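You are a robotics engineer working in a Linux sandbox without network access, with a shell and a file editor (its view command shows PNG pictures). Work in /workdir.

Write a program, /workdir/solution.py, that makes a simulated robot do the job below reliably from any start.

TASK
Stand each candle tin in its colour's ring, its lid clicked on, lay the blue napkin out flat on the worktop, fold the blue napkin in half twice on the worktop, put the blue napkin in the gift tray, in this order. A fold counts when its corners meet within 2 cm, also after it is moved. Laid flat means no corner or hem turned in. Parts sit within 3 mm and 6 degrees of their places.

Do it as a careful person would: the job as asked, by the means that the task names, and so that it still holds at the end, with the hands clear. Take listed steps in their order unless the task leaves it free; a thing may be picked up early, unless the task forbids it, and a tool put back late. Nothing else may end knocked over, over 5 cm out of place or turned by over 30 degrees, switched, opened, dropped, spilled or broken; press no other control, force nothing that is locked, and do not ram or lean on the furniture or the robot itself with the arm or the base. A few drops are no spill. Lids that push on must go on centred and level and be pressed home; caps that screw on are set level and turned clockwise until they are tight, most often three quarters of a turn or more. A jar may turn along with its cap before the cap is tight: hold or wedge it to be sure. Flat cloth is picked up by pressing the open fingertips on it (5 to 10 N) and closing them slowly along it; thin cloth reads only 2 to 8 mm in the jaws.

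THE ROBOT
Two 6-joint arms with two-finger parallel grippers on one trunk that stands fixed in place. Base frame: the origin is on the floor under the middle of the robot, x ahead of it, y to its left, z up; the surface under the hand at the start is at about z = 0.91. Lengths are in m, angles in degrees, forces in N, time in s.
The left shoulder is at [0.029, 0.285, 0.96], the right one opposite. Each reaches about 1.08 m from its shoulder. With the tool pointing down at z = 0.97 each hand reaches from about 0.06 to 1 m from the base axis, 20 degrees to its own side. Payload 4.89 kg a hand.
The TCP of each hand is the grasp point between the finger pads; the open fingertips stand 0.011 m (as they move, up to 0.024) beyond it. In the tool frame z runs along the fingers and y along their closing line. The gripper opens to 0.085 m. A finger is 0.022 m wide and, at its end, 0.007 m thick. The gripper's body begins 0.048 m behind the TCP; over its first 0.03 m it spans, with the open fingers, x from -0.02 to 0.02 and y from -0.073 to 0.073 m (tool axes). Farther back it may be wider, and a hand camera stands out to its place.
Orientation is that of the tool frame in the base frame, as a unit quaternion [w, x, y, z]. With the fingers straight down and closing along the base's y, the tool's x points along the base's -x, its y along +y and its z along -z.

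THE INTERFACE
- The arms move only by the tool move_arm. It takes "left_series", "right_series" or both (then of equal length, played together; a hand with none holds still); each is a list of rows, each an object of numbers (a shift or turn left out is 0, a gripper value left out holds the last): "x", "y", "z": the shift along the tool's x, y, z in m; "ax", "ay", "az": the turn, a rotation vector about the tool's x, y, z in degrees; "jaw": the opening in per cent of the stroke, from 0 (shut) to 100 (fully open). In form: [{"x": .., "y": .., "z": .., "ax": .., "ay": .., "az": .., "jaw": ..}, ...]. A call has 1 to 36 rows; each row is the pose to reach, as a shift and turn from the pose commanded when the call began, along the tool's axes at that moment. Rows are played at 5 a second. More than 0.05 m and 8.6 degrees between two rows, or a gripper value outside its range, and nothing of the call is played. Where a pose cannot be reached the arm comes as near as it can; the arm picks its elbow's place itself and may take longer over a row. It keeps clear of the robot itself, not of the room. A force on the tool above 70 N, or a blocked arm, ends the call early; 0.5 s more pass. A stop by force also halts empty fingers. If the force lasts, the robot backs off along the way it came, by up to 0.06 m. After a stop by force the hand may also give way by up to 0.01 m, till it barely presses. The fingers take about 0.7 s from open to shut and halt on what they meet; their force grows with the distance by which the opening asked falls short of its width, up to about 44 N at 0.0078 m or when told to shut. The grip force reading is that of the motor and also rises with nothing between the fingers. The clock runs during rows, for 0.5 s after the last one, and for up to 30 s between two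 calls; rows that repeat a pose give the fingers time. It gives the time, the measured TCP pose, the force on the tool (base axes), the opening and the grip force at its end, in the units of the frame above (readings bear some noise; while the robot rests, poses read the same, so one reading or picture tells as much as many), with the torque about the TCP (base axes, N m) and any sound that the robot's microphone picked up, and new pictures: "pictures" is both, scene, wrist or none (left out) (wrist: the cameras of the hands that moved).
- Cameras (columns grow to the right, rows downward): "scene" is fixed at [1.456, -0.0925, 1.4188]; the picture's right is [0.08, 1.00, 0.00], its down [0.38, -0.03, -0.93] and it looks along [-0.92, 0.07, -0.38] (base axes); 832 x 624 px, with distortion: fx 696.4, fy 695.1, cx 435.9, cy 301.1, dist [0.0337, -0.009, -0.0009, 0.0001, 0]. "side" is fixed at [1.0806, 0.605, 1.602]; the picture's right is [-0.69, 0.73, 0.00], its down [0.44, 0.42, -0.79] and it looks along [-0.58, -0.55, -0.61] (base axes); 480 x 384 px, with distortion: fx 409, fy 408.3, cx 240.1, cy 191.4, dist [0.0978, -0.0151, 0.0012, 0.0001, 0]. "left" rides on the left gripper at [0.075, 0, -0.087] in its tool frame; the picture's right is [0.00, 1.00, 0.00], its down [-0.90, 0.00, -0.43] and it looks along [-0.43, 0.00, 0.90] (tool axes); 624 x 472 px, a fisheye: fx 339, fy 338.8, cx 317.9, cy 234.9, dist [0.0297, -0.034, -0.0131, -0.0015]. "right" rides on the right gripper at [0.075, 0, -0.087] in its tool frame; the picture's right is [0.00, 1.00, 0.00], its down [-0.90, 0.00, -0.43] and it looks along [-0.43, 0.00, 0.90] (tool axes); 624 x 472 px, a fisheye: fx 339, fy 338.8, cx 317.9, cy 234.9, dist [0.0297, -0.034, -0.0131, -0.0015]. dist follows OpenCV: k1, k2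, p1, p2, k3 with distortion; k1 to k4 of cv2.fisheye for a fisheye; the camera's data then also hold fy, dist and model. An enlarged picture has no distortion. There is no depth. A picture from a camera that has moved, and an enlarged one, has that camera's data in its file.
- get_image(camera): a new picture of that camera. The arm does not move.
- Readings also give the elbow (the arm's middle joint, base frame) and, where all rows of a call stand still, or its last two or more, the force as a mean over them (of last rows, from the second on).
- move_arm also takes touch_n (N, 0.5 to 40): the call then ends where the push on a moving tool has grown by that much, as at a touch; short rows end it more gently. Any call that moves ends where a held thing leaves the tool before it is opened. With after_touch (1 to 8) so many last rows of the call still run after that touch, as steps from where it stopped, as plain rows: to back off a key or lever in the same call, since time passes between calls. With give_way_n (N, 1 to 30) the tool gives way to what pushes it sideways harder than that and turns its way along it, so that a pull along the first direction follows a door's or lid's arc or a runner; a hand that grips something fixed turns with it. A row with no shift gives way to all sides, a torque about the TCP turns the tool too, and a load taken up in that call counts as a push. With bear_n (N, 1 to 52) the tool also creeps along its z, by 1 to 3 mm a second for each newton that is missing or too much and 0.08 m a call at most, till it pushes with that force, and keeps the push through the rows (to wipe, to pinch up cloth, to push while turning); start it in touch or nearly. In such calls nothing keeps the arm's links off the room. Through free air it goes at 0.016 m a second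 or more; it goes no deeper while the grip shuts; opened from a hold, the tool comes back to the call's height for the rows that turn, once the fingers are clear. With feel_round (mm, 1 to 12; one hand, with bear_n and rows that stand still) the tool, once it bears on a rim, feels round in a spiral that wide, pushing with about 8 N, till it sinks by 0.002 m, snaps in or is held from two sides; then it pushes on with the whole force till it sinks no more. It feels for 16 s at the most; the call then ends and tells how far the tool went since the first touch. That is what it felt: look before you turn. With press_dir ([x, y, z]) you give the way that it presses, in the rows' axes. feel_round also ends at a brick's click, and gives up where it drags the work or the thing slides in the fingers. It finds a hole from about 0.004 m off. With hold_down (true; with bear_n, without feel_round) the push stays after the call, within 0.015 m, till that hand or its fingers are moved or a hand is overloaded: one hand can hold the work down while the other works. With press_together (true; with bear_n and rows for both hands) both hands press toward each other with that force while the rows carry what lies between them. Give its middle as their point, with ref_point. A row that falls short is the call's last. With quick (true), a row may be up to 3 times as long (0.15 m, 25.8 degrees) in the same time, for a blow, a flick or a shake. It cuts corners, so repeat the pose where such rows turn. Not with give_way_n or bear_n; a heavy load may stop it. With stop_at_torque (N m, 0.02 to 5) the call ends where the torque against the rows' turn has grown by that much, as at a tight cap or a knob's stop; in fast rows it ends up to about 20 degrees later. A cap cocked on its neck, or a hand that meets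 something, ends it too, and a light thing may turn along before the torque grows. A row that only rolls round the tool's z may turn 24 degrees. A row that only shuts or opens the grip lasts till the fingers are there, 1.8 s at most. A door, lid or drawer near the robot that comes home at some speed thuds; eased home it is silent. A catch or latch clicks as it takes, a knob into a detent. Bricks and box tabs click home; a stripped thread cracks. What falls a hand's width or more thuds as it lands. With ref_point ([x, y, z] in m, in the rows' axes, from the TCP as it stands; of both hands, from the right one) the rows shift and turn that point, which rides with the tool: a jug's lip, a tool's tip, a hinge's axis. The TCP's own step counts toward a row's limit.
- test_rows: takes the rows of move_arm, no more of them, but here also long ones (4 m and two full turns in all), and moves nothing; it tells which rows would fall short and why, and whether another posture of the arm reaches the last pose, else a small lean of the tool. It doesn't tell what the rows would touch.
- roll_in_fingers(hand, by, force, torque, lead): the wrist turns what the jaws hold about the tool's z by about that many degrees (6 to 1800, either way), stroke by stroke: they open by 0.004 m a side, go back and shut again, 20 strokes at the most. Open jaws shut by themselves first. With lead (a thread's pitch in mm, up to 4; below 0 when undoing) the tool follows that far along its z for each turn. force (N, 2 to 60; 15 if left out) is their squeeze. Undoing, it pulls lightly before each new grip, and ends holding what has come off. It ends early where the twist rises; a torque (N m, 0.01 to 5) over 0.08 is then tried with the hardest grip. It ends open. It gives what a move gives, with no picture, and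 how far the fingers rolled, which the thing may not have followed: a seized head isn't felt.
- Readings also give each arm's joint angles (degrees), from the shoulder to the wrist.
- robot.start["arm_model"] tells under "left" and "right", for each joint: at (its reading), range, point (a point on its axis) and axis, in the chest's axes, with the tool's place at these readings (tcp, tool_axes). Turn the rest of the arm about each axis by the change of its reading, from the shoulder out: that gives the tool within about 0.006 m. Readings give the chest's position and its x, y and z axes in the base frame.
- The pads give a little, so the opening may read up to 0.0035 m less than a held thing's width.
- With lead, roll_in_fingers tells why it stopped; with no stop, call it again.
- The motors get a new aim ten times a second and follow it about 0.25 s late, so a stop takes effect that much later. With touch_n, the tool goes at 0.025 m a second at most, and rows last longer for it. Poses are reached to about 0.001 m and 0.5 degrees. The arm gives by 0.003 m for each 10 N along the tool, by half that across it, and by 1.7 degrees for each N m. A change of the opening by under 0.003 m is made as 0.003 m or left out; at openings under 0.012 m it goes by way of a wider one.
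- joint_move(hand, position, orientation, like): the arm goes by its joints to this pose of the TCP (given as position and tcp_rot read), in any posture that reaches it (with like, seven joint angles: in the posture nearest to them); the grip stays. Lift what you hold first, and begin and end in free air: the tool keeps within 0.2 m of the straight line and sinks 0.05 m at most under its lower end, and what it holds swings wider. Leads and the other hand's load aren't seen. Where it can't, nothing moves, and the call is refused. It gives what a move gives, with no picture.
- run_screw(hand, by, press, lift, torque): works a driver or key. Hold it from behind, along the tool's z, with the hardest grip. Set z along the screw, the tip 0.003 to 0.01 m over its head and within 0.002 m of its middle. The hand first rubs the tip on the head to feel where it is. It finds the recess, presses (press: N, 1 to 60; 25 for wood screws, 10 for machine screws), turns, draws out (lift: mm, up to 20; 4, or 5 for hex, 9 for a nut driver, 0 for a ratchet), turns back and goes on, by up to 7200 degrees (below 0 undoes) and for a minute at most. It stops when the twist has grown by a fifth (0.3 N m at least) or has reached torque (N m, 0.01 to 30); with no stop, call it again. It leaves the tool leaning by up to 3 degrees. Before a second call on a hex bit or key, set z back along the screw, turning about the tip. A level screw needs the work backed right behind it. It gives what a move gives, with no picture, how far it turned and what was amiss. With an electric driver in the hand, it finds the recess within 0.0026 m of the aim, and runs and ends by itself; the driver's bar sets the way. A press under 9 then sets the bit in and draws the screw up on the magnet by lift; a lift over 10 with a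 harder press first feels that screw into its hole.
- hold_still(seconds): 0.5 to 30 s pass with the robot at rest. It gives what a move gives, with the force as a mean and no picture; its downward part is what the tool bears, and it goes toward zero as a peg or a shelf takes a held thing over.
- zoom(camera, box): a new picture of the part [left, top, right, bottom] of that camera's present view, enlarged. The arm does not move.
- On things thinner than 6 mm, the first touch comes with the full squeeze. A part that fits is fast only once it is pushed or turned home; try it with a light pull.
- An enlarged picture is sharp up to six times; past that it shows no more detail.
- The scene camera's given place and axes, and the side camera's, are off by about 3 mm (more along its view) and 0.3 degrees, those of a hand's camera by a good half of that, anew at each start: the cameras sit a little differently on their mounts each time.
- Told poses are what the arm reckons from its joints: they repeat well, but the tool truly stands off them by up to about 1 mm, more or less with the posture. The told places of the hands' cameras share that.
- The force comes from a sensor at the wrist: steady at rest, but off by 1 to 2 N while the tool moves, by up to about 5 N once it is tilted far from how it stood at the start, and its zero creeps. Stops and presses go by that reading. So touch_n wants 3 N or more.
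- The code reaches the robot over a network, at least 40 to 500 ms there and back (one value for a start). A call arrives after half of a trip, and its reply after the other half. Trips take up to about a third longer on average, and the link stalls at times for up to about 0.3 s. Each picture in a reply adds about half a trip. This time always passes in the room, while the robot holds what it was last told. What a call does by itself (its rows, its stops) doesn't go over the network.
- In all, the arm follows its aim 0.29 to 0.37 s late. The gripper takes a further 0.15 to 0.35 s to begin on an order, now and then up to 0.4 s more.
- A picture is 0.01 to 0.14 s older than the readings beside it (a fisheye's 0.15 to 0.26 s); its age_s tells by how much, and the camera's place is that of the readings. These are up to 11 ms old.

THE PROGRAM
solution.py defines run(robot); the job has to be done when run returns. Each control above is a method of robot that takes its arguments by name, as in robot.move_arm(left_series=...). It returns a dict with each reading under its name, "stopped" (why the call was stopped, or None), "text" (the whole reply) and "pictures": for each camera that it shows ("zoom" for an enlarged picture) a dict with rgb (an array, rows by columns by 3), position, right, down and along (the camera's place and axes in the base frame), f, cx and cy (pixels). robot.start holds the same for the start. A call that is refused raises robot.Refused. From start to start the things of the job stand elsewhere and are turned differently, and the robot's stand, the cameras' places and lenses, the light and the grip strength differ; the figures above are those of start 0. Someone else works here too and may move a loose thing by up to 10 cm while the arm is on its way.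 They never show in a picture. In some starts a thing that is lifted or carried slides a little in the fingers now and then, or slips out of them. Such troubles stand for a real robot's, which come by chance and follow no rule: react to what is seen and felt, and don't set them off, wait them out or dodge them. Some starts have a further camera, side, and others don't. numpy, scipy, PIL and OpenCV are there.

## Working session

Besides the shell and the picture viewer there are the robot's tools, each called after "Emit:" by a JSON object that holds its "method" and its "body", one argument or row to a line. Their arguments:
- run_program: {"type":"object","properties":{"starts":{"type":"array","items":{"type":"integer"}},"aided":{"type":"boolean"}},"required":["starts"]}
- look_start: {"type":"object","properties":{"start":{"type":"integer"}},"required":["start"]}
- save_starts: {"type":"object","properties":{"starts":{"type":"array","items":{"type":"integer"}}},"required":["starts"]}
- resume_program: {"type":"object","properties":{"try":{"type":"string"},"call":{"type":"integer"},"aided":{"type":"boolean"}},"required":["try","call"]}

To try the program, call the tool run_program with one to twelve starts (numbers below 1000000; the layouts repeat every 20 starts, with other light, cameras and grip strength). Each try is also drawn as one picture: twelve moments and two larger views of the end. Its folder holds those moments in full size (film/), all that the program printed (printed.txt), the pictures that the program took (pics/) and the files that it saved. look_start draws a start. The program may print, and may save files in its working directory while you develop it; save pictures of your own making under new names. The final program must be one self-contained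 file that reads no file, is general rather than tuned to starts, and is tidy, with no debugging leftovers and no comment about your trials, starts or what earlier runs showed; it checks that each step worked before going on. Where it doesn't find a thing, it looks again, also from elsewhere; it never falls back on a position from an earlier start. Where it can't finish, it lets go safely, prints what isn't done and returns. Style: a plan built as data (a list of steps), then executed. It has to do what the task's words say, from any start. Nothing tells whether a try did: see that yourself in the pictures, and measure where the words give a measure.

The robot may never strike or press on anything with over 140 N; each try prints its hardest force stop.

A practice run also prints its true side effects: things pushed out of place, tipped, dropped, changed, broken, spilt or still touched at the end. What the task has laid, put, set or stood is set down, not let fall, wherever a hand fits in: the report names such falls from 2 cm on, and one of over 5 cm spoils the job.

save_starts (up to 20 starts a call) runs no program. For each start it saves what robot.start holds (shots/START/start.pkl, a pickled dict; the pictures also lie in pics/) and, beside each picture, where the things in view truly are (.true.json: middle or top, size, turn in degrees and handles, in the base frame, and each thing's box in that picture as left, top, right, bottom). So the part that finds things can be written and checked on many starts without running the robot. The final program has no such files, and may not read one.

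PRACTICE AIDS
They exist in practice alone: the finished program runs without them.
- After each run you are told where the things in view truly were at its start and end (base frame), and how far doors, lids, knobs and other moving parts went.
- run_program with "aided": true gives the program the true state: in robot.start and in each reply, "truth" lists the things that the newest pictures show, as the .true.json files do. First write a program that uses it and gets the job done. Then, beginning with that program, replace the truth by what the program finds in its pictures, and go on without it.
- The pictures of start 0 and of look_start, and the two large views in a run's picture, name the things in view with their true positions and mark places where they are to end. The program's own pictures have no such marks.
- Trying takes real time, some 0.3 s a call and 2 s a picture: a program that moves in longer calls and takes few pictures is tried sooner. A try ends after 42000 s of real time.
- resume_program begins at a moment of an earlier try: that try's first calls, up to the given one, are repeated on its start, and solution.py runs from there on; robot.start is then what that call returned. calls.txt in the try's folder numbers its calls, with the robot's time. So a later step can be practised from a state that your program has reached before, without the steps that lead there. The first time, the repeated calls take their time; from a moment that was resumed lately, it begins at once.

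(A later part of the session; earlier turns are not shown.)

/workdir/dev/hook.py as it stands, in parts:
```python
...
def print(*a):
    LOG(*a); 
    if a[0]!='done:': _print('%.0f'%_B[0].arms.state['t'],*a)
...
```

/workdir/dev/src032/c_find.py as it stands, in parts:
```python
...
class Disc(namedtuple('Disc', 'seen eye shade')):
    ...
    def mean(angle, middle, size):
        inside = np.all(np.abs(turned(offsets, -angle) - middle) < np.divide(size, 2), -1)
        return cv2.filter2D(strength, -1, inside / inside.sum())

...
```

Emit:
{"method": "run_program", "body": {
  "starts": [400,402,403,405,407,408,409,411,414,415,418,419],
  "aided": true
}}

```text
start 400: the program ran to its end; ended at 216 s after 91 calls; force stops 0; side effects: none; picture: runs/035_start400/film.png
truly, at the start (base frame, m): candle tin middle [0.529, -0.453, 0.927], turned -87.0 degrees; candle tin middle [0.504, -0.334, 0.927], turned 94.0 degrees; candle tin middle [0.674, -0.12, 0.927], turned -10.0 degrees; candle tin middle [0.695, -0.254, 0.927], turned 95.0 degrees; tin lid middle [0.529, -0.182, 0.916], turned -97.0 degrees; tin lid middle [0.582, -0.378, 0.916], turned -171.0 degrees; tin lid middle [0.614, -0.256, 0.916], turned -177.0 degrees; tin lid middle [0.674, -0.405, 0.916], turned 171.0 degrees; blue napkin middle [0.613, 0.075, 0.928], its own corners [[0.638, 0.116, 0.911], [0.683, 0.031, 0.911], [0.551, -0.025, 0.911], [0.522, 0.183, 0.911]], 30% lying open; worktop top [0.85, 0.12, 0.91], turned -90.0 degrees; gift tray top [0.605, 0.364, 0.914], turned -90.0 degrees; gift tray middle [0.605, 0.44, 0.922], turned -90.0 degrees; whelk shell middle [0.761, 0.372, 0.923], turned 64.0 degrees; scallop shell middle [0.776, 0.316, 0.919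], turned -134.0 degrees; cockle shell middle [0.76, 0.422, 0.921], turned -74.0 degrees; whelk shell middle [0.835, 0.325, 0.926], turned 69.0 degrees
truly, at the end (base frame, m): candle tin middle [0.529, -0.453, 0.927], turned -87.0 degrees; candle tin middle [0.504, -0.334, 0.927], turned 94.0 degrees; candle tin middle [0.674, -0.12, 0.927], turned -10.0 degrees; candle tin middle [0.695, -0.254, 0.927], turned 95.0 degrees; tin lid middle [0.529, -0.182, 0.916], turned -97.0 degrees; tin lid middle [0.582, -0.378, 0.916], turned -171.0 degrees; tin lid middle [0.614, -0.256, 0.916], turned -177.0 degrees; tin lid middle [0.674, -0.405, 0.916], turned 171.0 degrees; blue napkin middle [0.601, 0.363, 0.918], its own corners [[0.532, 0.293, 0.916], [0.534, 0.291, 0.922], [0.529, 0.294, 0.921], [0.535, 0.293, 0.917]], 26% lying open; worktop top [0.85, 0.12, 0.91], turned -90.0 degrees; gift tray top [0.605, 0.364, 0.914], turned -90.0 degrees; gift tray middle [0.605, 0.44, 0.922], turned -90.0 degrees; whelk shell middle [0.761, 0.372, 0.923], turned 64.0 degrees; cockle shell middle [0.76, 0.422, 0.921], turned -74.0 degrees; scallop shell middle [0.776, 0.316, 0.919], turned -134.0 degrees; scallop shell middle [0.768, 0.488, 0.92], turned -86.0 degrees
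truly, parts that move: kitchen scale tare button slides from 0 (shut) to 2 (open) mm: -0 at the start, -0 to -0 on the way, -0 at the end; top linen drawer unit drawer slides from 0 (shut) to 475 (open) mm: -0 at the start, -0 to -0 on the way, -0 at the end; right glassware cupboard door turns from 0 (shut) to 94 (open) degrees: 0 at the start, 0 to 0 on the way, 0 at the end

start 402: the program ran to its end; ended at 212 s after 91 calls; force stops 0; side effects: none; picture: runs/035_start402/film.png
truly, at the start (base frame, m): candle tin middle [0.471, -0.304, 0.927], turned -1.0 degrees; candle tin middle [0.487, -0.403, 0.927], turned -79.0 degrees; candle tin middle [0.596, -0.226, 0.927], turned 100.0 degrees; candle tin middle [0.63, -0.377, 0.927], turned 138.0 degrees; tin lid middle [0.523, -0.505, 0.916], turned -105.0 degrees; tin lid middle [0.462, -0.605, 0.916], turned -31.0 degrees; tin lid middle [0.63, -0.483, 0.916], turned 169.0 degrees; tin lid middle [0.615, -0.579, 0.916], turned -132.0 degrees; blue napkin middle [0.568, -0.054, 0.927], its own corners [[0.59, -0.031, 0.911], [0.615, -0.126, 0.911], [0.52, -0.135, 0.911], [0.504, 0.062, 0.911]], 30% lying open; worktop top [0.8, 0.02, 0.91], turned -90.0 degrees; gift tray top [0.555, 0.264, 0.914], turned -90.0 degrees; tea towel middle [0.79, -0.425, 0.913], its own corners [[0.676, -0.592, 0.911], [0.681, -0.59, 0.913], [0.68, -0.583, 0.914], [0.68, -0.579, 0.916]], 27% lying open; gift tray middle [0.555, 0.34, 0.922], turned -90.0 degrees; scallop shell middle [0.726, 0.216, 0.919], turned -134.0 degrees; whelk shell middle [0.71, 0.272, 0.923], turned 64.0 degrees; cockle shell middle [0.71, 0.322, 0.921], turned -74.0 degrees
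truly, at the end (base frame, m): candle tin middle [0.471, -0.304, 0.927], turned -1.0 degrees; candle tin middle [0.487, -0.403, 0.927], turned -79.0 degrees; candle tin middle [0.596, -0.226, 0.927], turned 100.0 degrees; candle tin middle [0.63, -0.377, 0.927], turned 138.0 degrees; tin lid middle [0.523, -0.505, 0.916], turned -105.0 degrees; tin lid middle [0.462, -0.605, 0.916], turned -31.0 degrees; tin lid middle [0.63, -0.483, 0.916], turned 169.0 degrees; tin lid middle [0.615, -0.579, 0.916], turned -132.0 degrees; blue napkin middle [0.55, 0.259, 0.918], its own corners [[0.477, 0.189, 0.916], [0.481, 0.191, 0.926], [0.481, 0.194, 0.92], [0.479, 0.193, 0.917]], 25% lying open; worktop top [0.8, 0.02, 0.91], turned -90.0 degrees; gift tray top [0.555, 0.264, 0.914], turned -90.0 degrees; gift tray middle [0.555, 0.34, 0.922], turned -90.0 degrees; whelk shell middle [0.71, 0.272, 0.923], turned 64.0 degrees; cockle shell middle [0.71, 0.322, 0.921], turned -74.0 degrees; scallop shell middle [0.726, 0.216, 0.919], turned -134.0 degrees; scallop shell middle [0.718, 0.388, 0.92], turned -86.0 degrees
truly, parts that move: kitchen scale tare button slides from 0 (shut) to 2 (open) mm: -0 at the start, -0 to -0 on the way, -0 at the end; top linen drawer unit drawer slides from 0 (shut) to 475 (open) mm: -0 at the start, -0 to -0 on the way, -0 at the end

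start 403: the program ran to its end; ended at 232 s after 91 calls; force stops 0; side effects: none; picture: runs/035_start403/film.png
truly, at the start (base frame, m): candle tin middle [0.619, -0.154, 0.927], turned -116.0 degrees; candle tin middle [0.581, -0.239, 0.927], turned 128.0 degrees; candle tin middle [0.707, -0.15, 0.927], turned 179.0 degrees; candle tin middle [0.711, -0.231, 0.927], turned 145.0 degrees; tin lid middle [0.567, -0.336, 0.916], turned -94.0 degrees; tin lid middle [0.599, -0.452, 0.916], turned 166.0 degrees; tin lid middle [0.72, -0.352, 0.916], turned -64.0 degrees; tin lid middle [0.725, -0.453, 0.916], turned 92.0 degrees; blue napkin middle [0.674, 0.08, 0.924], its own corners [[0.713, 0.113, 0.911], [0.737, 0.02, 0.911], [0.607, 0.001, 0.911], [0.626, 0.218, 0.911]], 31% lying open; worktop top [0.9, 0.17, 0.91], turned -90.0 degrees; gift tray top [0.655, 0.414, 0.914], turned -90.0 degrees; gift tray middle [0.655, 0.49, 0.922], turned -90.0 degrees
truly, at the end (base frame, m): candle tin middle [0.619, -0.154, 0.927], turned -116.0 degrees; candle tin middle [0.581, -0.239, 0.927], turned 128.0 degrees; candle tin middle [0.707, -0.15, 0.927], turned 179.0 degrees; candle tin middle [0.711, -0.231, 0.927], turned 145.0 degrees; tin lid middle [0.567, -0.336, 0.916], turned -94.0 degrees; tin lid middle [0.599, -0.452, 0.916], turned 166.0 degrees; tin lid middle [0.72, -0.352, 0.916], turned -64.0 degrees; tin lid middle [0.725, -0.453, 0.916], turned 92.0 degrees; blue napkin middle [0.651, 0.41, 0.918], its own corners [[0.577, 0.341, 0.916], [0.585, 0.338, 0.921], [0.579, 0.341, 0.92], [0.582, 0.341, 0.917]], 25% lying open; worktop top [0.9, 0.17, 0.91], turned -90.0 degrees; gift tray top [0.655, 0.414, 0.914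], turned -90.0 degrees; gift tray middle [0.655, 0.49, 0.922], turned -90.0 degrees; whelk shell middle [0.811, 0.422, 0.923], turned 64.0 degrees; cockle shell middle [0.81, 0.472, 0.921], turned -74.0 degrees; scallop shell middle [0.826, 0.366, 0.919], turned -134.0 degrees; scallop shell middle [0.818, 0.538, 0.92], turned -86.0 degrees
truly, parts that move: kitchen scale tare button slides from 0 (shut) to 2 (open) mm: -0 at the start, -0 to -0 on the way, -0 at the end; top linen drawer unit drawer slides from 0 (shut) to 475 (open) mm: -0 at the start, -0 to -0 on the way, -0 at the end

start 405: the program ran to its end; ended at 227 s after 91 calls; force stops 0; side effects: none; picture: runs/035_start405/film.png
truly, at the start (base frame, m): candle tin middle [0.603, -0.361, 0.927], turned 167.0 degrees; candle tin middle [0.597, -0.454, 0.927], turned 135.0 degrees; candle tin middle [0.757, -0.227, 0.927], turned -35.0 degrees; candle tin middle [0.709, -0.372, 0.927], turned 35.0 degrees; tin lid middle [0.682, -0.494, 0.916], turned 12.0 degrees; tin lid middle [0.631, -0.594, 0.916], turned 29.0 degrees; tin lid middle [0.765, -0.456, 0.916], turned -172.0 degrees; tin lid middle [0.764, -0.583, 0.916], turned -133.0 degrees; blue napkin middle [0.721, -0.024, 0.924], its own corners [[0.763, 0.006, 0.911], [0.794, -0.084, 0.911], [0.615, -0.101, 0.911], [0.669, 0.106, 0.911]], 33% lying open; worktop top [0.95, 0.02, 0.91], turned -90.0 degrees; gift tray top [0.705, 0.264, 0.914], turned -90.0 degrees
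truly, at the end (base frame, m): candle tin middle [0.603, -0.361, 0.927], turned 167.0 degrees; candle tin middle [0.597, -0.454, 0.927], turned 135.0 degrees; candle tin middle [0.757, -0.227, 0.927], turned -35.0 degrees; candle tin middle [0.709, -0.372, 0.927], turned 35.0 degrees; tin lid middle [0.682, -0.494, 0.916], turned 12.0 degrees; tin lid middle [0.631, -0.594, 0.916], turned 29.0 degrees; tin lid middle [0.765, -0.456, 0.916], turned -172.0 degrees; tin lid middle [0.764, -0.583, 0.916], turned -133.0 degrees; blue napkin middle [0.701, 0.257, 0.918], its own corners [[0.632, 0.188, 0.916], [0.63, 0.187, 0.92], [0.622, 0.19, 0.919], [0.636, 0.189, 0.917]], 26% lying open; worktop top [0.95, 0.02, 0.91], turned -90.0 degrees; gift tray top [0.705, 0.264, 0.914], turned -90.0 degrees; gift tray middle [0.705, 0.34, 0.922], turned -90.0 degrees; whelk shell middle [0.86, 0.272, 0.923], turned 64.0 degrees; cockle shell middle [0.86, 0.322, 0.921], turned -74.0 degrees; scallop shell middle [0.876, 0.216, 0.919], turned -134.0 degrees; scallop shell middle [0.868, 0.388, 0.92], turned -86.0 degrees
truly, parts that move: kitchen scale tare button slides from 0 (shut) to 2 (open) mm: -0 at the start, -0 to -0 on the way, -0 at the end; top linen drawer unit drawer slides from 0 (shut) to 475 (open) mm: -0 at the start, -0 to -0 on the way, -0 at the end

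start 407: the program ran to its end; ended at 301 s after 114 calls; force stops 0; side effects: none; picture: runs/035_start407/film.png
truly, at the start (base frame, m): candle tin middle [0.502, -0.166, 0.927], turned 44.0 degrees; candle tin middle [0.541, -0.283, 0.927], turned 179.0 degrees; candle tin middle [0.683, -0.153, 0.927], turned -151.0 degrees; candle tin middle [0.665, -0.25, 0.927], turned -171.0 degrees; tin lid middle [0.535, -0.359, 0.916], turned -86.0 degrees; tin lid middle [0.51, -0.497, 0.916], turned -85.0 degrees; tin lid middle [0.68, -0.368, 0.916], turned -55.0 degrees; tin lid middle [0.588, -0.487, 0.916], turned -79.0 degrees; blue napkin middle [0.624, 0.022, 0.924], its own corners [[0.65, 0.06, 0.911], [0.703, -0.018, 0.911], [0.595, -0.08, 0.911], [0.525, 0.096, 0.911]], 33% lying open; worktop top [0.85, 0.12, 0.91], turned -90.0 degrees; gift tray top [0.605, 0.364, 0.914], turned -90.0 degrees; gift tray middle [0.605, 0.44, 0.922], turned -90.0 degrees; scallop shell middle [0.776, 0.316, 0.919], turned -134.0 degrees; whelk shell middle [0.761, 0.372, 0.923], turned 64.0 degrees; whelk shell middle [0.835, 0.325, 0.926], turned 69.0 degrees; cockle shell middle [0.76, 0.422, 0.921], turned -74.0 degrees
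truly, at the end (base frame, m): candle tin middle [0.502, -0.166, 0.927], turned 44.0 degrees; candle tin middle [0.541, -0.283, 0.927], turned 179.0 degrees; candle tin middle [0.683, -0.153, 0.927], turned -151.0 degrees; candle tin middle [0.665, -0.25, 0.927], turned -171.0 degrees; tin lid middle [0.535, -0.359, 0.916], turned -86.0 degrees; tin lid middle [0.51, -0.497, 0.916], turned -85.0 degrees; tin lid middle [0.68, -0.368, 0.916], turned -55.0 degrees; tin lid middle [0.588, -0.487, 0.916], turned -79.0 degrees; blue napkin middle [0.602, 0.356, 0.918], its own corners [[0.532, 0.291, 0.916], [0.529, 0.285, 0.928], [0.522, 0.292, 0.925], [0.55, 0.307, 0.916]], 26% lying open; worktop top [0.85, 0.12, 0.91], turned -90.0 degrees; gift tray top [0.605, 0.364, 0.914], turned -90.0 degrees; gift tray middle [0.605, 0.44, 0.922], turned -90.0 degrees; whelk shell middle [0.761, 0.372, 0.923], turned 64.0 degrees; cockle shell middle [0.76, 0.422, 0.921], turned -74.0 degrees; scallop shell middle [0.776, 0.316, 0.919], turned -134.0 degrees; scallop shell middle [0.768, 0.488, 0.92], turned -86.0 degrees
truly, parts that move: kitchen scale tare button slides from 0 (shut) to 2 (open) mm: -0 at the start, -0 to -0 on the way, -0 at the end; top linen drawer unit drawer slides from 0 (shut) to 475 (open) mm: -0 at the start, -0 to -0 on the way, -0 at the end
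60 trouble with "the napkin laid out flat": the fingers did not take the cloth
193 trouble with "the napkin folded twice": the fingers did not take its end cleanly

start 408: the program ran to its end; ended at 234 s after 91 calls; force stops 0; side effects: none; picture: runs/035_start408/film.png
truly, at the start (base frame, m): candle tin middle [0.753, -0.185, 0.927], turned -71.0 degrees; candle tin middle [0.662, -0.31, 0.927], turned -109.0 degrees; candle tin middle [0.726, -0.451, 0.927], turned 125.0 degrees; candle tin middle [0.758, -0.3, 0.927], turned 8.0 degrees; tin lid middle [0.628, -0.183, 0.916], turned -115.0 degrees; tin lid middle [0.602, -0.531, 0.916], turned -3.0 degrees; tin lid middle [0.629, -0.426, 0.916], turned 156.0 degrees; tin lid middle [0.716, -0.548, 0.916], turned 172.0 degrees; blue napkin middle [0.727, 0.007, 0.928], its own corners [[0.766, 0.037, 0.911], [0.792, -0.05, 0.911], [0.629, -0.049, 0.911], [0.708, 0.143, 0.911]], 31% lying open; worktop top [0.95, 0.07, 0.91], turned -90.0 degrees; gift tray top [0.705, 0.314, 0.914], turned -90.0 degrees; gift tray middle [0.705, 0.39, 0.922], turned -90.0 degrees; tea towel middle [0.94, -0.375, 0.913], its own corners [[0.826, -0.542, 0.911], [0.831, -0.54, 0.913], [0.83, -0.534, 0.914], [0.83, -0.529, 0.916]], 27% lying open; top linen drawer unit drawer middle [0.792, -0.305, 0.776], slid to -0.0 (shut 0.0, open 0.475)
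truly, at the end (base frame, m): candle tin middle [0.753, -0.185, 0.927], turned -71.0 degrees; candle tin middle [0.662, -0.31, 0.927], turned -109.0 degrees; candle tin middle [0.726, -0.451, 0.927], turned 125.0 degrees; candle tin middle [0.758, -0.3, 0.927], turned 8.0 degrees; tin lid middle [0.628, -0.183, 0.916], turned -115.0 degrees; tin lid middle [0.602, -0.531, 0.916], turned -3.0 degrees; tin lid middle [0.629, -0.426, 0.916], turned 156.0 degrees; tin lid middle [0.716, -0.548, 0.916], turned 172.0 degrees; blue napkin middle [0.699, 0.313, 0.918], its own corners [[0.625, 0.244, 0.916], [0.637, 0.238, 0.921], [0.628, 0.242, 0.918], [0.63, 0.242, 0.916]], 27% lying open; worktop top [0.95, 0.07, 0.91], turned -90.0 degrees; gift tray top [0.705, 0.314, 0.914], turned -90.0 degrees; gift tray middle [0.705, 0.39, 0.922], turned -90.0 degrees; whelk shell middle [0.861, 0.322, 0.923], turned 64.0 degrees; cockle shell middle [0.86, 0.372, 0.921], turned -74.0 degrees; scallop shell middle [0.876, 0.266, 0.919], turned -134.0 degrees; scallop shell middle [0.868, 0.438, 0.92], turned -86.0 degrees
truly, parts that move: top linen drawer unit drawer slides from 0 (shut) to 475 (open) mm: -0 at the start, -0 to -0 on the way, -0 at the end; kitchen scale tare button slides from 0 (shut) to 2 (open) mm: -0 at the start, -0 to -0 on the way, -0 at the end

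start 409: the program ran to its end; ended at 213 s after 91 calls; force stops 0; side effects: none; picture: runs/035_start409/film.png
truly, at the start (base frame, m): candle tin middle [0.682, -0.409, 0.927], turned 85.0 degrees; candle tin middle [0.539, -0.246, 0.927], turned 98.0 degrees; candle tin middle [0.638, -0.218, 0.927], turned -27.0 degrees; candle tin middle [0.647, -0.332, 0.927], turned 77.0 degrees; tin lid middle [0.511, -0.439, 0.916], turned -95.0 degrees; tin lid middle [0.531, -0.543, 0.916], turned -24.0 degrees; tin lid middle [0.522, -0.337, 0.916], turned 34.0 degrees; tin lid middle [0.67, -0.499, 0.916], turned -166.0 degrees; blue napkin middle [0.621, -0.003, 0.927], its own corners [[0.664, 0.033, 0.911], [0.684, -0.045, 0.911], [0.535, -0.08, 0.911], [0.592, 0.128, 0.911]], 32% lying open; worktop top [0.85, 0.07, 0.91], turned -90.0 degrees; gift tray top [0.605, 0.314, 0.914], turned -90.0 degrees; scallop shell middle [0.776, 0.266, 0.919], turned -134.0 degrees; gift tray middle [0.605, 0.39, 0.922], turned -90.0 degrees; whelk shell middle [0.76, 0.322, 0.923], turned 64.0 degrees; whelk shell middle [0.835, 0.275, 0.926], turned 69.0 degrees; cockle shell middle [0.76, 0.372, 0.921], turned -74.0 degrees
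truly, at the end (base frame, m): candle tin middle [0.682, -0.409, 0.927], turned 85.0 degrees; candle tin middle [0.539, -0.246, 0.927], turned 98.0 degrees; candle tin middle [0.638, -0.218, 0.927], turned -27.0 degrees; candle tin middle [0.647, -0.332, 0.927], turned 77.0 degrees; tin lid middle [0.511, -0.439, 0.916], turned -95.0 degrees; tin lid middle [0.531, -0.543, 0.916], turned -24.0 degrees; tin lid middle [0.522, -0.337, 0.916], turned 34.0 degrees; tin lid middle [0.67, -0.499, 0.916], turned -166.0 degrees; blue napkin middle [0.603, 0.309, 0.918], its own corners [[0.532, 0.241, 0.916], [0.533, 0.238, 0.919], [0.529, 0.241, 0.918], [0.536, 0.243, 0.917]], 27% lying open; worktop top [0.85, 0.07, 0.91], turned -90.0 degrees; gift tray top [0.605, 0.314, 0.914], turned -90.0 degrees; gift tray middle [0.605, 0.39, 0.922], turned -90.0 degrees; whelk shell middle [0.76, 0.322, 0.923], turned 64.0 degrees; cockle shell middle [0.76, 0.372, 0.921], turned -74.0 degrees; scallop shell middle [0.776, 0.266, 0.919], turned -134.0 degrees; scallop shell middle [0.768, 0.438, 0.92], turned -86.0 degrees
truly, parts that move: kitchen scale tare button slides from 0 (shut) to 2 (open) mm: -0 at the start, -0 to -0 on the way, -0 at the end; top linen drawer unit drawer slides from 0 (shut) to 475 (open) mm: -0 at the start, -0 to -0 on the way, -0 at the end

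start 411: the program ran to its end; ended at 209 s after 91 calls; force stops 0; side effects: none; picture: runs/035_start411/film.png
truly, at the start (base frame, m): candle tin middle [0.468, -0.319, 0.927], turned 105.0 degrees; candle tin middle [0.428, -0.458, 0.927], turned 81.0 degrees; candle tin middle [0.65, -0.268, 0.927], turned -97.0 degrees; candle tin middle [0.585, -0.436, 0.927], turned 41.0 degrees; tin lid middle [0.422, -0.549, 0.916], turned -92.0 degrees; tin lid middle [0.459, -0.627, 0.916], turned -83.0 degrees; tin lid middle [0.575, -0.546, 0.916], turned -88.0 degrees; tin lid middle [0.578, -0.624, 0.916], turned 165.0 degrees; blue napkin middle [0.518, -0.104, 0.927], its own corners [[0.544, -0.044, 0.911], [0.589, -0.129, 0.911], [0.486, -0.196, 0.911], [0.417, 0.0, 0.911]], 35% lying open; worktop top [0.75, -0.03, 0.91], turned -90.0 degrees; gift tray top [0.505, 0.214, 0.914], turned -90.0 degrees; gift tray middle [0.505, 0.29, 0.922], turned -90.0 degrees; scallop shell middle [0.676, 0.166, 0.919], turned -134.0 degrees; whelk shell middle [0.66, 0.222, 0.923], turned 64.0 degrees; cockle shell middle [0.66, 0.272, 0.921], turned -74.0 degrees; whelk shell middle [0.735, 0.175, 0.926], turned 69.0 degrees
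truly, at the end (base frame, m): candle tin middle [0.468, -0.319, 0.927], turned 105.0 degrees; candle tin middle [0.428, -0.458, 0.927], turned 81.0 degrees; candle tin middle [0.65, -0.268, 0.927], turned -97.0 degrees; candle tin middle [0.585, -0.436, 0.927], turned 41.0 degrees; tin lid middle [0.422, -0.549, 0.916], turned -92.0 degrees; tin lid middle [0.459, -0.627, 0.916], turned -83.0 degrees; tin lid middle [0.575, -0.546, 0.916], turned -88.0 degrees; tin lid middle [0.578, -0.624, 0.916], turned 165.0 degrees; blue napkin middle [0.5, 0.209, 0.918], its own corners [[0.426, 0.139, 0.916], [0.432, 0.14, 0.92], [0.429, 0.142, 0.918], [0.429, 0.142, 0.917]], 26% lying open; worktop top [0.75, -0.03, 0.91], turned -90.0 degrees; gift tray top [0.505, 0.214, 0.914], turned -90.0 degrees; gift tray middle [0.505, 0.29, 0.922], turned -90.0 degrees; whelk shell middle [0.66, 0.222, 0.923], turned 64.0 degrees; cockle shell middle [0.66, 0.272, 0.921], turned -74.0 degrees; scallop shell middle [0.676, 0.166, 0.919], turned -134.0 degrees; scallop shell middle [0.668, 0.338, 0.92], turned -86.0 degrees
truly, parts that move: kitchen scale tare button slides from 0 (shut) to 2 (open) mm: -0 at the start, -0 to -0 on the way, -0 at the end; top linen drawer unit drawer slides from 0 (shut) to 475 (open) mm: -0 at the start, -0 to -0 on the way, -0 at the end

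start 414: the program ran to its end; ended at 278 s after 127 calls; force stops 0; side effects: none; picture: runs/035_start414/film.png
truly, at the start (base frame, m): candle tin middle [0.517, -0.331, 0.927], turned -107.0 degrees; candle tin middle [0.627, -0.266, 0.927], turned 1.0 degrees; candle tin middle [0.634, -0.353, 0.927], turned 165.0 degrees; candle tin middle [0.613, -0.436, 0.927], turned -107.0 degrees; tin lid middle [0.521, -0.442, 0.916], turned -144.0 degrees; tin lid middle [0.526, -0.577, 0.916], turned 30.0 degrees; tin lid middle [0.636, -0.537, 0.916], turned 2.0 degrees; tin lid middle [0.637, -0.631, 0.916], turned -106.0 degrees; blue napkin middle [0.594, -0.102, 0.928], its own corners [[0.616, -0.06, 0.911], [0.661, -0.152, 0.911], [0.542, -0.168, 0.911], [0.51, 0.01, 0.911]], 30% lying open; worktop top [0.85, -0.03, 0.91], turned -90.0 degrees; gift tray top [0.605, 0.214, 0.914], turned -90.0 degrees; gift tray middle [0.605, 0.29, 0.922], turned -90.0 degrees
truly, at the end (base frame, m): candle tin middle [0.517, -0.331, 0.927], turned -107.0 degrees; candle tin middle [0.627, -0.266, 0.927], turned 1.0 degrees; candle tin middle [0.634, -0.353, 0.927], turned 165.0 degrees; candle tin middle [0.613, -0.436, 0.927], turned -107.0 degrees; tin lid middle [0.521, -0.442, 0.916], turned -144.0 degrees; tin lid middle [0.526, -0.577, 0.916], turned 30.0 degrees; tin lid middle [0.636, -0.537, 0.916], turned 2.0 degrees; tin lid middle [0.637, -0.631, 0.916], turned -106.0 degrees; blue napkin middle [0.602, 0.21, 0.918], its own corners [[0.533, 0.138, 0.916], [0.531, 0.142, 0.919], [0.53, 0.142, 0.917], [0.53, 0.145, 0.916]], 26% lying open; worktop top [0.85, -0.03, 0.91], turned -90.0 degrees; gift tray top [0.605, 0.214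, 0.914], turned -90.0 degrees; gift tray middle [0.605, 0.29, 0.922], turned -90.0 degrees; whelk shell middle [0.76, 0.222, 0.923], turned 64.0 degrees; cockle shell middle [0.76, 0.272, 0.921], turned -74.0 degrees; scallop shell middle [0.776, 0.166, 0.919], turned -134.0 degrees; scallop shell middle [0.768, 0.338, 0.92], turned -86.0 degrees
truly, parts that move: kitchen scale tare button slides from 0 (shut) to 2 (open) mm: -0 at the start, -0 to -0 on the way, -0 at the end; top linen drawer unit drawer slides from 0 (shut) to 475 (open) mm: -0 at the start, -0 to -0 on the way, -0 at the end
94 trouble with "the napkin laid out flat": it does not lie flat yet

start 415: the program ran to its end; ended at 240 s after 91 calls; force stops 0; side effects: none; picture: runs/035_start415/film.png
truly, at the start (base frame, m): candle tin middle [0.56, -0.251, 0.927], turned -133.0 degrees; candle tin middle [0.634, -0.405, 0.927], turned -99.0 degrees; candle tin middle [0.74, -0.277, 0.927], turned -9.0 degrees; candle tin middle [0.73, -0.366, 0.927], turned 71.0 degrees; tin lid middle [0.607, -0.485, 0.916], turned -90.0 degrees; tin lid middle [0.585, -0.586, 0.916], turned -148.0 degrees; tin lid middle [0.683, -0.482, 0.916], turned -98.0 degrees; tin lid middle [0.641, -0.246, 0.916], turned 177.0 degrees; blue napkin middle [0.684, -0.038, 0.928], its own corners [[0.714, -0.006, 0.911], [0.756, -0.084, 0.911], [0.629, -0.104, 0.91], [0.597, 0.058, 0.911]], 30% lying open; worktop top [0.9, 0.02, 0.91], turned -90.0 degrees; gift tray top [0.655, 0.264, 0.914], turned -90.0 degrees; gift tray middle [0.655, 0.34, 0.922], turned -90.0 degrees
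truly, at the end (base frame, m): candle tin middle [0.56, -0.251, 0.927], turned -133.0 degrees; candle tin middle [0.634, -0.405, 0.927], turned -99.0 degrees; candle tin middle [0.74, -0.277, 0.927], turned -9.0 degrees; candle tin middle [0.73, -0.366, 0.927], turned 71.0 degrees; tin lid middle [0.607, -0.485, 0.916], turned -90.0 degrees; tin lid middle [0.585, -0.586, 0.916], turned -148.0 degrees; tin lid middle [0.683, -0.482, 0.916], turned -98.0 degrees; tin lid middle [0.641, -0.246, 0.916], turned 177.0 degrees; blue napkin middle [0.651, 0.26, 0.918], its own corners [[0.58, 0.191, 0.916], [0.581, 0.19, 0.926], [0.582, 0.192, 0.921], [0.579, 0.195, 0.916]], 26% lying open; worktop top [0.9, 0.02, 0.91], turned -90.0 degrees; gift tray top [0.655, 0.264, 0.914], turned -90.0 degrees; gift tray middle [0.655, 0.34, 0.922], turned -90.0 degrees; whelk shell middle [0.811, 0.272, 0.923], turned 64.0 degrees; cockle shell middle [0.81, 0.322, 0.921], turned -74.0 degrees; scallop shell middle [0.826, 0.216, 0.919], turned -134.0 degrees; scallop shell middle [0.818, 0.388, 0.92], turned -86.0 degrees
truly, parts that move: kitchen scale tare button slides from 0 (shut) to 2 (open) mm: -0 at the start, -0 to -0 on the way, -0 at the end; top linen drawer unit drawer slides from 0 (shut) to 475 (open) mm: -0 at the start, -0 to -0 on the way, -0 at the end

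start 418: the program ran to its end; ended at 233 s after 96 calls; force stops 0; side effects: none; picture: runs/035_start418/film.png
truly, at the start (base frame, m): candle tin middle [0.478, -0.135, 0.927], turned 152.0 degrees; candle tin middle [0.493, -0.224, 0.927], turned -65.0 degrees; candle tin middle [0.59, -0.089, 0.927], turned 176.0 degrees; candle tin middle [0.637, -0.246, 0.927], turned -158.0 degrees; tin lid middle [0.475, -0.359, 0.916], turned 3.0 degrees; tin lid middle [0.497, -0.45, 0.916], turned -20.0 degrees; tin lid middle [0.579, -0.353, 0.916], turned -89.0 degrees; tin lid middle [0.618, -0.438, 0.916], turned 161.0 degrees; blue napkin middle [0.61, 0.111, 0.928], its own corners [[0.612, 0.161, 0.92], [0.683, 0.104, 0.911], [0.598, -0.003, 0.911], [0.475, 0.168, 0.911]], 32% lying open; worktop top [0.8, 0.17, 0.91], turned -90.0 degrees; gift tray top [0.555, 0.414, 0.914], turned -90.0 degrees; scallop shell middle [0.726, 0.366, 0.919], turned -134.0 degrees; gift tray middle [0.555, 0.49, 0.922], turned -90.0 degrees; whelk shell middle [0.71, 0.422, 0.923], turned 64.0 degrees; whelk shell middle [0.785, 0.375, 0.926], turned 69.0 degrees; cockle shell middle [0.71, 0.472, 0.921], turned -74.0 degrees
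truly, at the end (base frame, m): candle tin middle [0.478, -0.135, 0.927], turned 152.0 degrees; candle tin middle [0.493, -0.224, 0.927], turned -65.0 degrees; candle tin middle [0.59, -0.089, 0.927], turned 176.0 degrees; candle tin middle [0.637, -0.246, 0.927], turned -158.0 degrees; tin lid middle [0.475, -0.359, 0.916], turned 3.0 degrees; tin lid middle [0.497, -0.45, 0.916], turned -20.0 degrees; tin lid middle [0.579, -0.353, 0.916], turned -89.0 degrees; tin lid middle [0.618, -0.438, 0.916], turned 161.0 degrees; blue napkin middle [0.556, 0.408, 0.918], its own corners [[0.485, 0.342, 0.916], [0.482, 0.341, 0.92], [0.48, 0.345, 0.919], [0.488, 0.344, 0.917]], 26% lying open; worktop top [0.8, 0.17, 0.91], turned -90.0 degrees; gift tray top [0.555, 0.414, 0.914], turned -90.0 degrees; gift tray middle [0.555, 0.49, 0.922], turned -90.0 degrees; whelk shell middle [0.71, 0.422, 0.923], turned 64.0 degrees; cockle shell middle [0.71, 0.472, 0.921], turned -74.0 degrees; scallop shell middle [0.726, 0.366, 0.919], turned -134.0 degrees; scallop shell middle [0.718, 0.538, 0.92], turned -86.0 degrees
truly, parts that move: kitchen scale tare button slides from 0 (shut) to 2 (open) mm: -0 at the start, -0 to -0 on the way, -0 at the end; top linen drawer unit drawer slides from 0 (shut) to 475 (open) mm: -0 at the start, -0 to -0 on the way, -0 at the end
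173 trouble with "the napkin folded twice": the arm did not get there

start 419: the program ran to its end; ended at 201 s after 91 calls; force stops 0; side effects: none; picture: runs/035_start419/film.png
truly, at the start (base frame, m): candle tin middle [0.569, -0.309, 0.927], turned -178.0 degrees; candle tin middle [0.541, -0.434, 0.927], turned -96.0 degrees; candle tin middle [0.724, -0.304, 0.927], turned -64.0 degrees; candle tin middle [0.717, -0.416, 0.927], turned 18.0 degrees; tin lid middle [0.568, -0.537, 0.916], turned 83.0 degrees; tin lid middle [0.583, -0.625, 0.916], turned -85.0 degrees; tin lid middle [0.673, -0.508, 0.916], turned -71.0 degrees; tin lid middle [0.709, -0.614, 0.916], turned 73.0 degrees; blue napkin middle [0.697, -0.095, 0.927], its own corners [[0.728, -0.058, 0.911], [0.755, -0.146, 0.911], [0.646, -0.198, 0.911], [0.58, -0.008, 0.911]], 30% lying open; worktop top [0.9, -0.03, 0.91], turned -90.0 degrees; gift tray top [0.655, 0.214, 0.914], turned -90.0 degrees
truly, at the end (base frame, m): candle tin middle [0.569, -0.309, 0.927], turned -178.0 degrees; candle tin middle [0.541, -0.434, 0.927], turned -96.0 degrees; candle tin middle [0.724, -0.304, 0.927], turned -64.0 degrees; candle tin middle [0.717, -0.416, 0.927], turned 18.0 degrees; tin lid middle [0.568, -0.537, 0.916], turned 83.0 degrees; tin lid middle [0.583, -0.625, 0.916], turned -85.0 degrees; tin lid middle [0.673, -0.508, 0.916], turned -71.0 degrees; tin lid middle [0.709, -0.614, 0.916], turned 73.0 degrees; blue napkin middle [0.648, 0.209, 0.918], its own corners [[0.577, 0.138, 0.916], [0.581, 0.141, 0.923], [0.576, 0.142, 0.921], [0.578, 0.139, 0.917]], 26% lying open; worktop top [0.9, -0.03, 0.91], turned -90.0 degrees; gift tray top [0.655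, 0.214, 0.914], turned -90.0 degrees; gift tray middle [0.655, 0.29, 0.922], turned -90.0 degrees; whelk shell middle [0.81, 0.222, 0.923], turned 64.0 degrees; cockle shell middle [0.81, 0.272, 0.921], turned -74.0 degrees; scallop shell middle [0.826, 0.166, 0.919], turned -134.0 degrees; scallop shell middle [0.818, 0.338, 0.92], turned -86.0 degrees
truly, parts that move: kitchen scale tare button slides from 0 (shut) to 2 (open) mm: -0 at the start, -0 to -0 on the way, -0 at the end; top linen drawer unit drawer slides from 0 (shut) to 475 (open) mm: -0 at the start, -0 to -0 on the way, -0 at the end
```

```bash
cd /workdir && cat > dev/t_at.py <<'E'
import sys,glob,re,ast,numpy as np
for d in sorted(glob.glob(f'runs/{sys.argv[1]}_start*')):
    L=open(d+'/log.txt').read().split('\n'); out=[]; last=None
    for i,l in enumerate(L):
        m=re.search(r'AT (\w+) q(\d+) (\[\[.*?\]\]) tips (.*)',l)
        if m:
            C=np.array(ast.literal_eval(m[3])); T=np.array(ast.literal_eval(m[4]))
            if m[1].startswith('f1'): out.append('%s 30:%s 21:%s'%(m[1],(C[3]-C[0]).tolist(),(C[2]-C[1]).tolist()))
            elif m[1]=='f2grip': out.append('\n     bite %s'%(T[:,0].mean()-np.sort(C[:,0])[:2]))
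            elif m[1]=='f2up': lo=np.argsort(C[:,2])[:2]; hi=np.argsort(C[:,2])[2:]; lo.sort(); hi.sort(); B=C[lo,0]; out.append('lo%s %s'%(lo,B))
            else: out.append('%s top%s bot%s z%s tip%d'%(m[1][2:],C[hi,0]-B[0],C[lo,0]-B[0],C[hi,2]-910,T[:,0].mean()-B[0]))
        if ' base ' in l: out.append(l.split('base')[1]+'\n    ')
        if ' half ' in l: out.append('half %.3f'%float(l.split()[2]))
    print(d[-3:],' '.join(out))
E
python dev/t_at.py 035; grep -n -B3 -A3 "SHORT\|did not get" runs/035_start418/log.txt | cut -c1-330
```

```text
400 half 0.130 half 0.135 f1hang 30:[-4, 2, 4] 21:[-7, 18, 2] f1held 30:[-2, 3, -3] 21:[-4, 4, -9] 
     bite [14. 12.] lo[0 3] [442 448]  [-0.016  0.003] -0.9 -0.3 [0.445  0.0733] bite 0.0194 edge 0.461
     held top[10  8] bot[ 6 12] z[19 20] tip22 open top[9 5] bot[ 6 12] z[21 20] tip22 out top[6 0] bot[ 6 12] z[7 5] tip-21
402 half 0.130 half 0.134 f1hang 30:[-2, -1, 6] 21:[-3, 25, -1] f1held 30:[-2, 4, -1] 21:[-2, 1, -17] 
     bite [11.5  9.5] lo[0 3] [389 392]  [-0.0185  0.0073] -2.2 -1.0 [0.3915 0.0205] bite 0.0182 edge 0.41
     held top[7 9] bot[-1  3] z[20 17] tip20 open top[7 6] bot[0 3] z[27 19] tip21 out top[1 2] bot[0 3] z[ 7 -1] tip-22
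403 half 0.129 half 0.134 f1hang 30:[-3, 5, 3] 21:[-8, 15, 3] f1held 30:[-2, 4, -2] 21:[-6, 5, -6] 
     bite [12.  8.] lo[0 3] [494 500]  [-0.0152 -0.0041] 1.7 -0.2 [0.4958 0.0661] bite 0.0179 edge 0.511
     held top[14  9] bot[0 6] z[18 19] tip19 open top[9 6] bot[0 6] z[19 20] tip19 out top[6 1] bot[0 6] z[4 3] tip-23
405 half 0.134 half 0.135 f1hang 30:[-6, 0, -1] 21:[-11, 5, 3] f1held 30:[-4, 2, -1] 21:[-8, 4, -9] 
     bite [12.5  8.5] lo[0 3] [539 544]  [-0.0136  0.0183] -5.0 0.9 [0.5464 0.0334] bite 0.0163 edge 0.56
     held top[7 4] bot[ 5 10] z[18 19] tip23 open top[6 2] bot[ 4 10] z[19 21] tip23 out top[ 1 -6] bot[ 4 10] z[ 3 -1] tip-17
407 half 0.116 half 0.135 f1hang 30:[-18, 0, 9] 21:[-4, 18, 6] f1held 30:[-16, 19, 3] 21:[-1, 11, -6] 
     bite [13. 11.] lo[0 3] [451 469]  [-0.0103 -0.0041] 1.4 0.6 [0.4517 0.0674] bite 0.0167 edge 0.462
     held top[5 7] bot[ 3 23] z[20 18] tip17 open top[3 3] bot[ 3 22] z[22 15] tip17 out top[ 0 -4] bot[ 3 22] z[10 11] tip-24
408 half 0.129 half 0.135 f1hang 30:[-7, 6, 1] 21:[-10, 10, 5] f1held 30:[-3, 2, -1] 21:[-7, 5, -9] 
     bite [15.  9.] lo[0 3] [547 556]  [-0.0124 -0.0174] 5.3 0.2 [0.5466 0.0489] bite 0.0187 edge 0.559
     held top[15  9] bot[0 9] z[19 21] tip18 open top[13  7] bot[0 9] z[18 21] tip18 out top[11  3] bot[0 9] z[4 3] tip-24
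409 half 0.128 half 0.135 f1hang 30:[-4, 5, 4] 21:[-7, 7, 4] f1held 30:[-2, 6, -2] 21:[-4, 5, -7] 
     bite [11.  9.] lo[0 3] [440 445]  [-0.0155  0.0077] -1.9 1.4 [0.4445 0.0717] bite 0.0171 edge 0.46
     held top[8 7] bot[ 5 11] z[17 18] tip22 open top[6 4] bot[ 5 11] z[18 19] tip22 out top[5 1] bot[ 6 11] z[1 0] tip-20
411 half 0.122 half 0.134 f1hang 30:[-2, 2, 5] 21:[-4, 27, -4] f1held 30:[-2, 3, -2] 21:[-3, 1, -13] 
     bite [11. 10.] lo[0 3] [338 342]  [-0.0186  0.0118] -2.9 0.2 [ 0.3424 -0.0248] bite 0.0175 edge 0.361
     held top[8 7] bot[0 4] z[19 19] tip22 open top[6 3] bot[0 4] z[21 19] tip22 out top[2 0] bot[0 4] z[ 1 -1] tip-20
414 half 0.128 half 0.134 half 0.136 f1hang 30:[3, 2, 3] 21:[1, 1, -1] f1held 30:[5, 5, -1] 21:[5, 1, -5] 
     bite [14.5 10.5] lo[0 3] [444 442]  [-0.0188  0.0035] -2.2 -2.2 [ 0.4422 -0.0316] bite 0.0189 edge 0.461
     held top[3 8] bot[4 1] z[21 18] tip17 open top[1 4] bot[3 1] z[20 18] tip17 out top[-2 -1] bot[3 1] z[2 0] tip-27
415 half 0.112 half 0.136 f1hang 30:[-9, 1, 2] 21:[7, 8, 3] f1held 30:[-3, 3, -4] 21:[9, 5, -10] 
     bite [16.5  9.5] lo[0 3] [495 498]  [-0.0188  0.0037] -2.3 -0.8 [0.4912 0.0209] bite 0.0215 edge 0.51
     held top[0 7] bot[-1 -2] z[22 17] tip18 open top[-1  3] bot[ 0 -1] z[25 19] tip18 out top[-5 -1] bot[ 0 -1] z[9 4] tip-28
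418 half 0.127 half 0.135 f1hang 30:[0, 1, 5] 21:[-5, 10, 5] f1held 30:[0, 3, -2] 21:[-1, 5, -3] 
     bite [10.5  9.5] lo[0 3] [390 393]  [-0.0167  0.0198] -5.5 0.1 [0.3953 0.0868] bite 0.0167 edge 0.412
     held top[7 6] bot[3 6] z[16 16] tip21 open top[0 2] bot[2 6] z[20 18] tip22
419 half 0.131 half 0.136 f1hang 30:[-3, 0, -4] 21:[-11, 19, -1] f1held 30:[0, 2, -1] 21:[-5, -2, -19] 
     bite [11.5  9.5] lo[0 3] [489 491]  [-0.018   0.0151] -4.1 -0.5 [ 0.493 -0.017] bite 0.0176 edge 0.511
     held top[7 5] bot[0 2] z[18 18] tip21 open top[5 2] bot[0 2] z[22 22] tip21 out top[ 1 -3] bot[0 2] z[6 1] tip-21
43-169 held [(0.002, 32.0, [0.5, 0.2, -0.2]), (0.002, 32.0, [-0.7, -0.5, 2.1])]
44-169 AT f2held q18 [[393, 19, 909], [397, 13, 926], [396, 17, 926], [396, 20, 912]] tips [[416, 136, 922], [407, 35, 922]]
45-171 AT f2open q19 [[392, 18, 909], [390, 17, 930], [392, 18, 928], [396, 20, 910]] tips [[418, 135, 926], [407, 36, 926]]
46:173   SHORT left [  0.36    0.146   0.979 -99.949 -16.778 -37.924] [ 1.2000e-02 -1.0000e-03 -4.2000e-02 -2.4620e+00 -3.3620e+00 -1.9252e+01] [ 1.1  0.6 -0.2]
47:173   SHORT right [ 3.4900e-01  3.6000e-02  9.7900e-01  8.8814e+01  9.1390e+00 -4.0450e+01] [ 7.0000e-03 -1.0000e-03 -4.1000e-02  2.5960e+00 -6.9000e-02 -1.9775e+01] [-0.6 -0.4  2. ]
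48:173 trouble with "the napkin folded twice": the arm did not get there
49-186 CLOTH q20 ['fold_again'] sides [146 131 143 143] bulge 5 area 0.233 turn -6 blunt 5 [[396, 162], [392, 16], [522, 3], [538, 145]]
50-186   TRUE [[393, 18, 906], [387, 16, 913], [387, 19, 911], [395, 20, 909]] open 0.26 top 0.93 d [ 4  4  8  8  9 10]
51-188 CLOTH q21 ['fold_again'] sides [145 142 142 145] bulge 5 area 0.245 turn -5 blunt 3 [[399, 162], [387, 17], [528, 3], [542, 144]]
52-188   TRUE [[393, 18, 906], [387, 16, 913], [387, 19, 911], [395, 20, 909]] open 0.26 top 0.93 d [ 4  4  8  8  9 10]
53-188 done: the napkin folded twice
54-192 near end [0.0132 0.0253] False
55:209   SHORT right [ 3.93000e-01  2.90000e-02  9.26000e-01  1.04588e+02  2.98930e+01
56- -5.55170e+01] [-0.002 -0.     0.004 -0.184  0.089 -0.1  ] [-5.5 -1.1  8.5]
57-209 held [(0.0027, 31.4, [1.5, 0.4, 1.6]), (0.0032, 31.9, [-5.5, -1.1, 8.5])]
58-216 held [(0.0027, 31.5, [0.9, 0.6, -0.4]), (0.0032, 31.4, [-0.6, -0.6, 2.6])]
```

```bash
cd /workdir; cut -c1-260 runs/035_start407/log.txt | grep -v "fit q" | head -40; ls runs/035_start407 runs/035_start407/pics | head -80 | tr '\n' ' '
```

```text
25 done: the gift tray found
28   discs q6 pale(0.51,-0.49)[0.04,-0.11] teal(0.50,-0.17)[-0.44,-0.12] pale(0.68,-0.37)[0.14,-0.25] purple(0.67,-0.25)[0.37,0.41] orange(0.69,-0.15)[0.34,-0.75] pink(0.54,-0.29)[0.39,-0.10] pale(0.54,-0.36)[0.12,-0.17] pale(0.59,-0.48)[0.13,-0.21]
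40 done: the right camera calibrated
45 CLOTH q9 ['lay_flat'] sides [140 152 120 235] bulge 41 area 0.291 turn -15 blunt 26 [[498, 122], [527, -15], [674, -53], [724, 56]]
45   TRUE [[650, 60, 911], [703, -18, 911], [595, -80, 911], [525, 96, 911]] open 0.33 top 0.957 d [ 94 125 130 150 189 211]
45 hem {'left': (array([0.52823789, 0.09491134]), -109.91139690039012), 'right': (array([ 0.5883756 , -0.06008149]), 152.66217082605544)}
60 held [(0.0013, 34.7, [-1.0, -0.2, 0.1]), (0.0017, 33.3, [0.3, -0.4, 0.1])]
60 trouble with "the napkin laid out flat": the fingers did not take the cloth
72 CLOTH q10 ['lay_flat'] sides [153 154 122 223] bulge 39 area 0.319 turn -17 blunt 13 [[512, 131], [529, -21], [680, -55], [724, 59]]
72   TRUE [[651, 61, 911], [703, -18, 911], [593, -81, 911], [525, 113, 911]] open 0.35 top 0.956 d [ 95 127 136 153 206 221]
72 hem {'left': (array([0.52994223, 0.10651426]), -97.7646351717414), 'right': (array([ 0.58925211, -0.05561059]), 148.51758677273386)}
88 held [(0.002, 32.9, [-0.7, -0.1, 0.3]), (0.002, 33.9, [0.2, -0.7, -0.5])]
93 held [(0.002, 33.1, [-1.1, -0.3, -0.6]), (0.002, 33.8, [0.0, -1.2, -0.4])]
96 held [(0.002, 32.9, [-0.8, -2.4, 0.2]), (0.002, 33.4, [0.1, 0.5, -0.4])]
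96 half 0.11594399247951137
102 held [(0.002, 33.1, [0.2, -1.0, 0.7]), (0.002, 33.7, [1.0, -0.4, -0.1])]
109 CLOTH q11 ['lay_flat'] sides [279 226 280 235] bulge 10 area 0.755 turn 0 blunt 5 [[457, 203], [454, -76], [680, -72], [692, 208]]
109   TRUE [[692, 215, 911], [694, -70, 911], [445, -74, 859], [463, 189, 864]] open 0.8 top 0.918 d [235 254 264 285 350 384]
126 CLOTH q12 ['lay_flat'] sides [284 284 279 296] bulge 8 area 0.963 turn 3 blunt 6 [[480, 193], [498, -90], [781, -69], [776, 209]]
126   TRUE [[775, 217, 911], [789, -69, 911], [498, -91, 911], [479, 192, 911]] open 0.98 top 0.92 d [284 286 292 297 405 414]
126 done: the napkin laid out flat
145 held [(0.002, 34.8, [-0.5, -0.5, 0.6]), (0.002, 32.7, [-0.6, -0.5, -0.3])]
149 held [(0.002, 35.4, [-0.7, -2.3, -0.3]), (0.002, 32.5, [-0.1, 1.3, 0.0])]
149 half 0.13524620709503457 True 0.18016806 0.06229937
154 held [(0.002, 34.8, [-1.1, 0.1, 0.6]), (0.002, 32.8, [1.0, -0.3, -0.6])]
154 AT f1hang q13 [[742, -100, 949], [451, -106, 946], [447, -88, 952], [724, -100, 958]] tips [[728, -97, 1080], [457, -95, 1080]]
159 held [(0.002, 35.1, [0.2, -0.1, 1.8]), (0.002, 32.0, [0.1, -0.1, 1.7])]
159 AT f1held q14 [[738, -8, 911], [448, -8, 910], [447, 3, 904], [722, 11, 914]] tips [[727, 124, 922], [457, 125, 922]]
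169 CLOTH q15 ['fold_once'] sides [142 283 143 285] bulge 5 area 0.474 turn -0 blunt 4 [[446, 142], [450, 0], [733, -6], [731, 137]]
169   TRUE [[738, -8, 912], [448, -7, 909], [447, 3, 903], [722, 12, 914]] open 0.49 top 0.922 d [ 12  26 275 275 290 291]
169 near end [0.016  0.0141] True
169 done: the napkin folded once
169 near end [0.016  0.0141] True
185 held [(0.002, 35.2, [-2.9, -0.9, 2.6]), (0.0099, 33.6, [-0.5, -1.0, -1.0])]
193 trouble with "the napkin folded twice": the fingers did not take its end cleanly
201 CLOTH q16 ['fold_again'] sides [141 285 142 286] bulge 5 area 0.473 turn -0 blunt 4 [[446, 142], [447, 1], [732, -6], [731, 136]]
201   TRUE [[737, -8, 912], [448, -5, 909], [448, 2, 901], [721, 12, 914]] open 0.5 top 0.922 d [ 11  26 273 274 289 289]
201 near end [0.0165 0.015 ] True
218 held [(0.002, 34.9, [-3.3, -1.2, 1.5]), (0.0023, 34.3, [-1.4, -1.8, 2.4])]
218 AT f2grip q17 [[732, -8, 912], [448, -4, 924], [450, 0, 922], [716, 11, 914]] tips [[461, 121, 915], [461, 22, 916]]
runs/035_start407: c009_lay_flat.jpg c010_lay_flat.jpg c011_lay_flat.jpg c012_lay_flat.jpg c015_fold_once.jpg c016_fold_again.jpg c023_fold_again.jpg c025_put_in_tray.jpg calls.txt film film.png log.txt pics printed.txt q001.pkl q002.pkl q003.pkl q004.pkl q005.pkl q006.pkl q007.pkl q008.pkl q009.pkl q010.pkl q011.pkl q012.pkl q013.pkl q014.pkl q015.pkl q016.pkl q017.pkl q018.pkl q019.pkl q020.pkl q021.pkl q022.pkl q023.pkl q024.pkl q025.pkl solution.py  runs/035_start407/pics: 000_left.json 000_left.png 000_right.json 000_right.png 000_scene.json 000_scene.png 000_side.json 000_side.png 002_left.json 002_left.png 005_zoom.json 005_zoom.png 009_zoom.json 009_zoom.png 012_left.json 012_left.png 014_left.json 014_left.png 017_right.json 017_right.png 019_zoom.json 019_zoom.png 024_zoom.json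 024_zoom.png 027_left.json 027_left.png 042_left.json 042_left.png 060_left.json 060_left.png 070_left.json 070_left.png 082_left.json 082_left.png 084_left.json 084_left.png 090_left.json 
```

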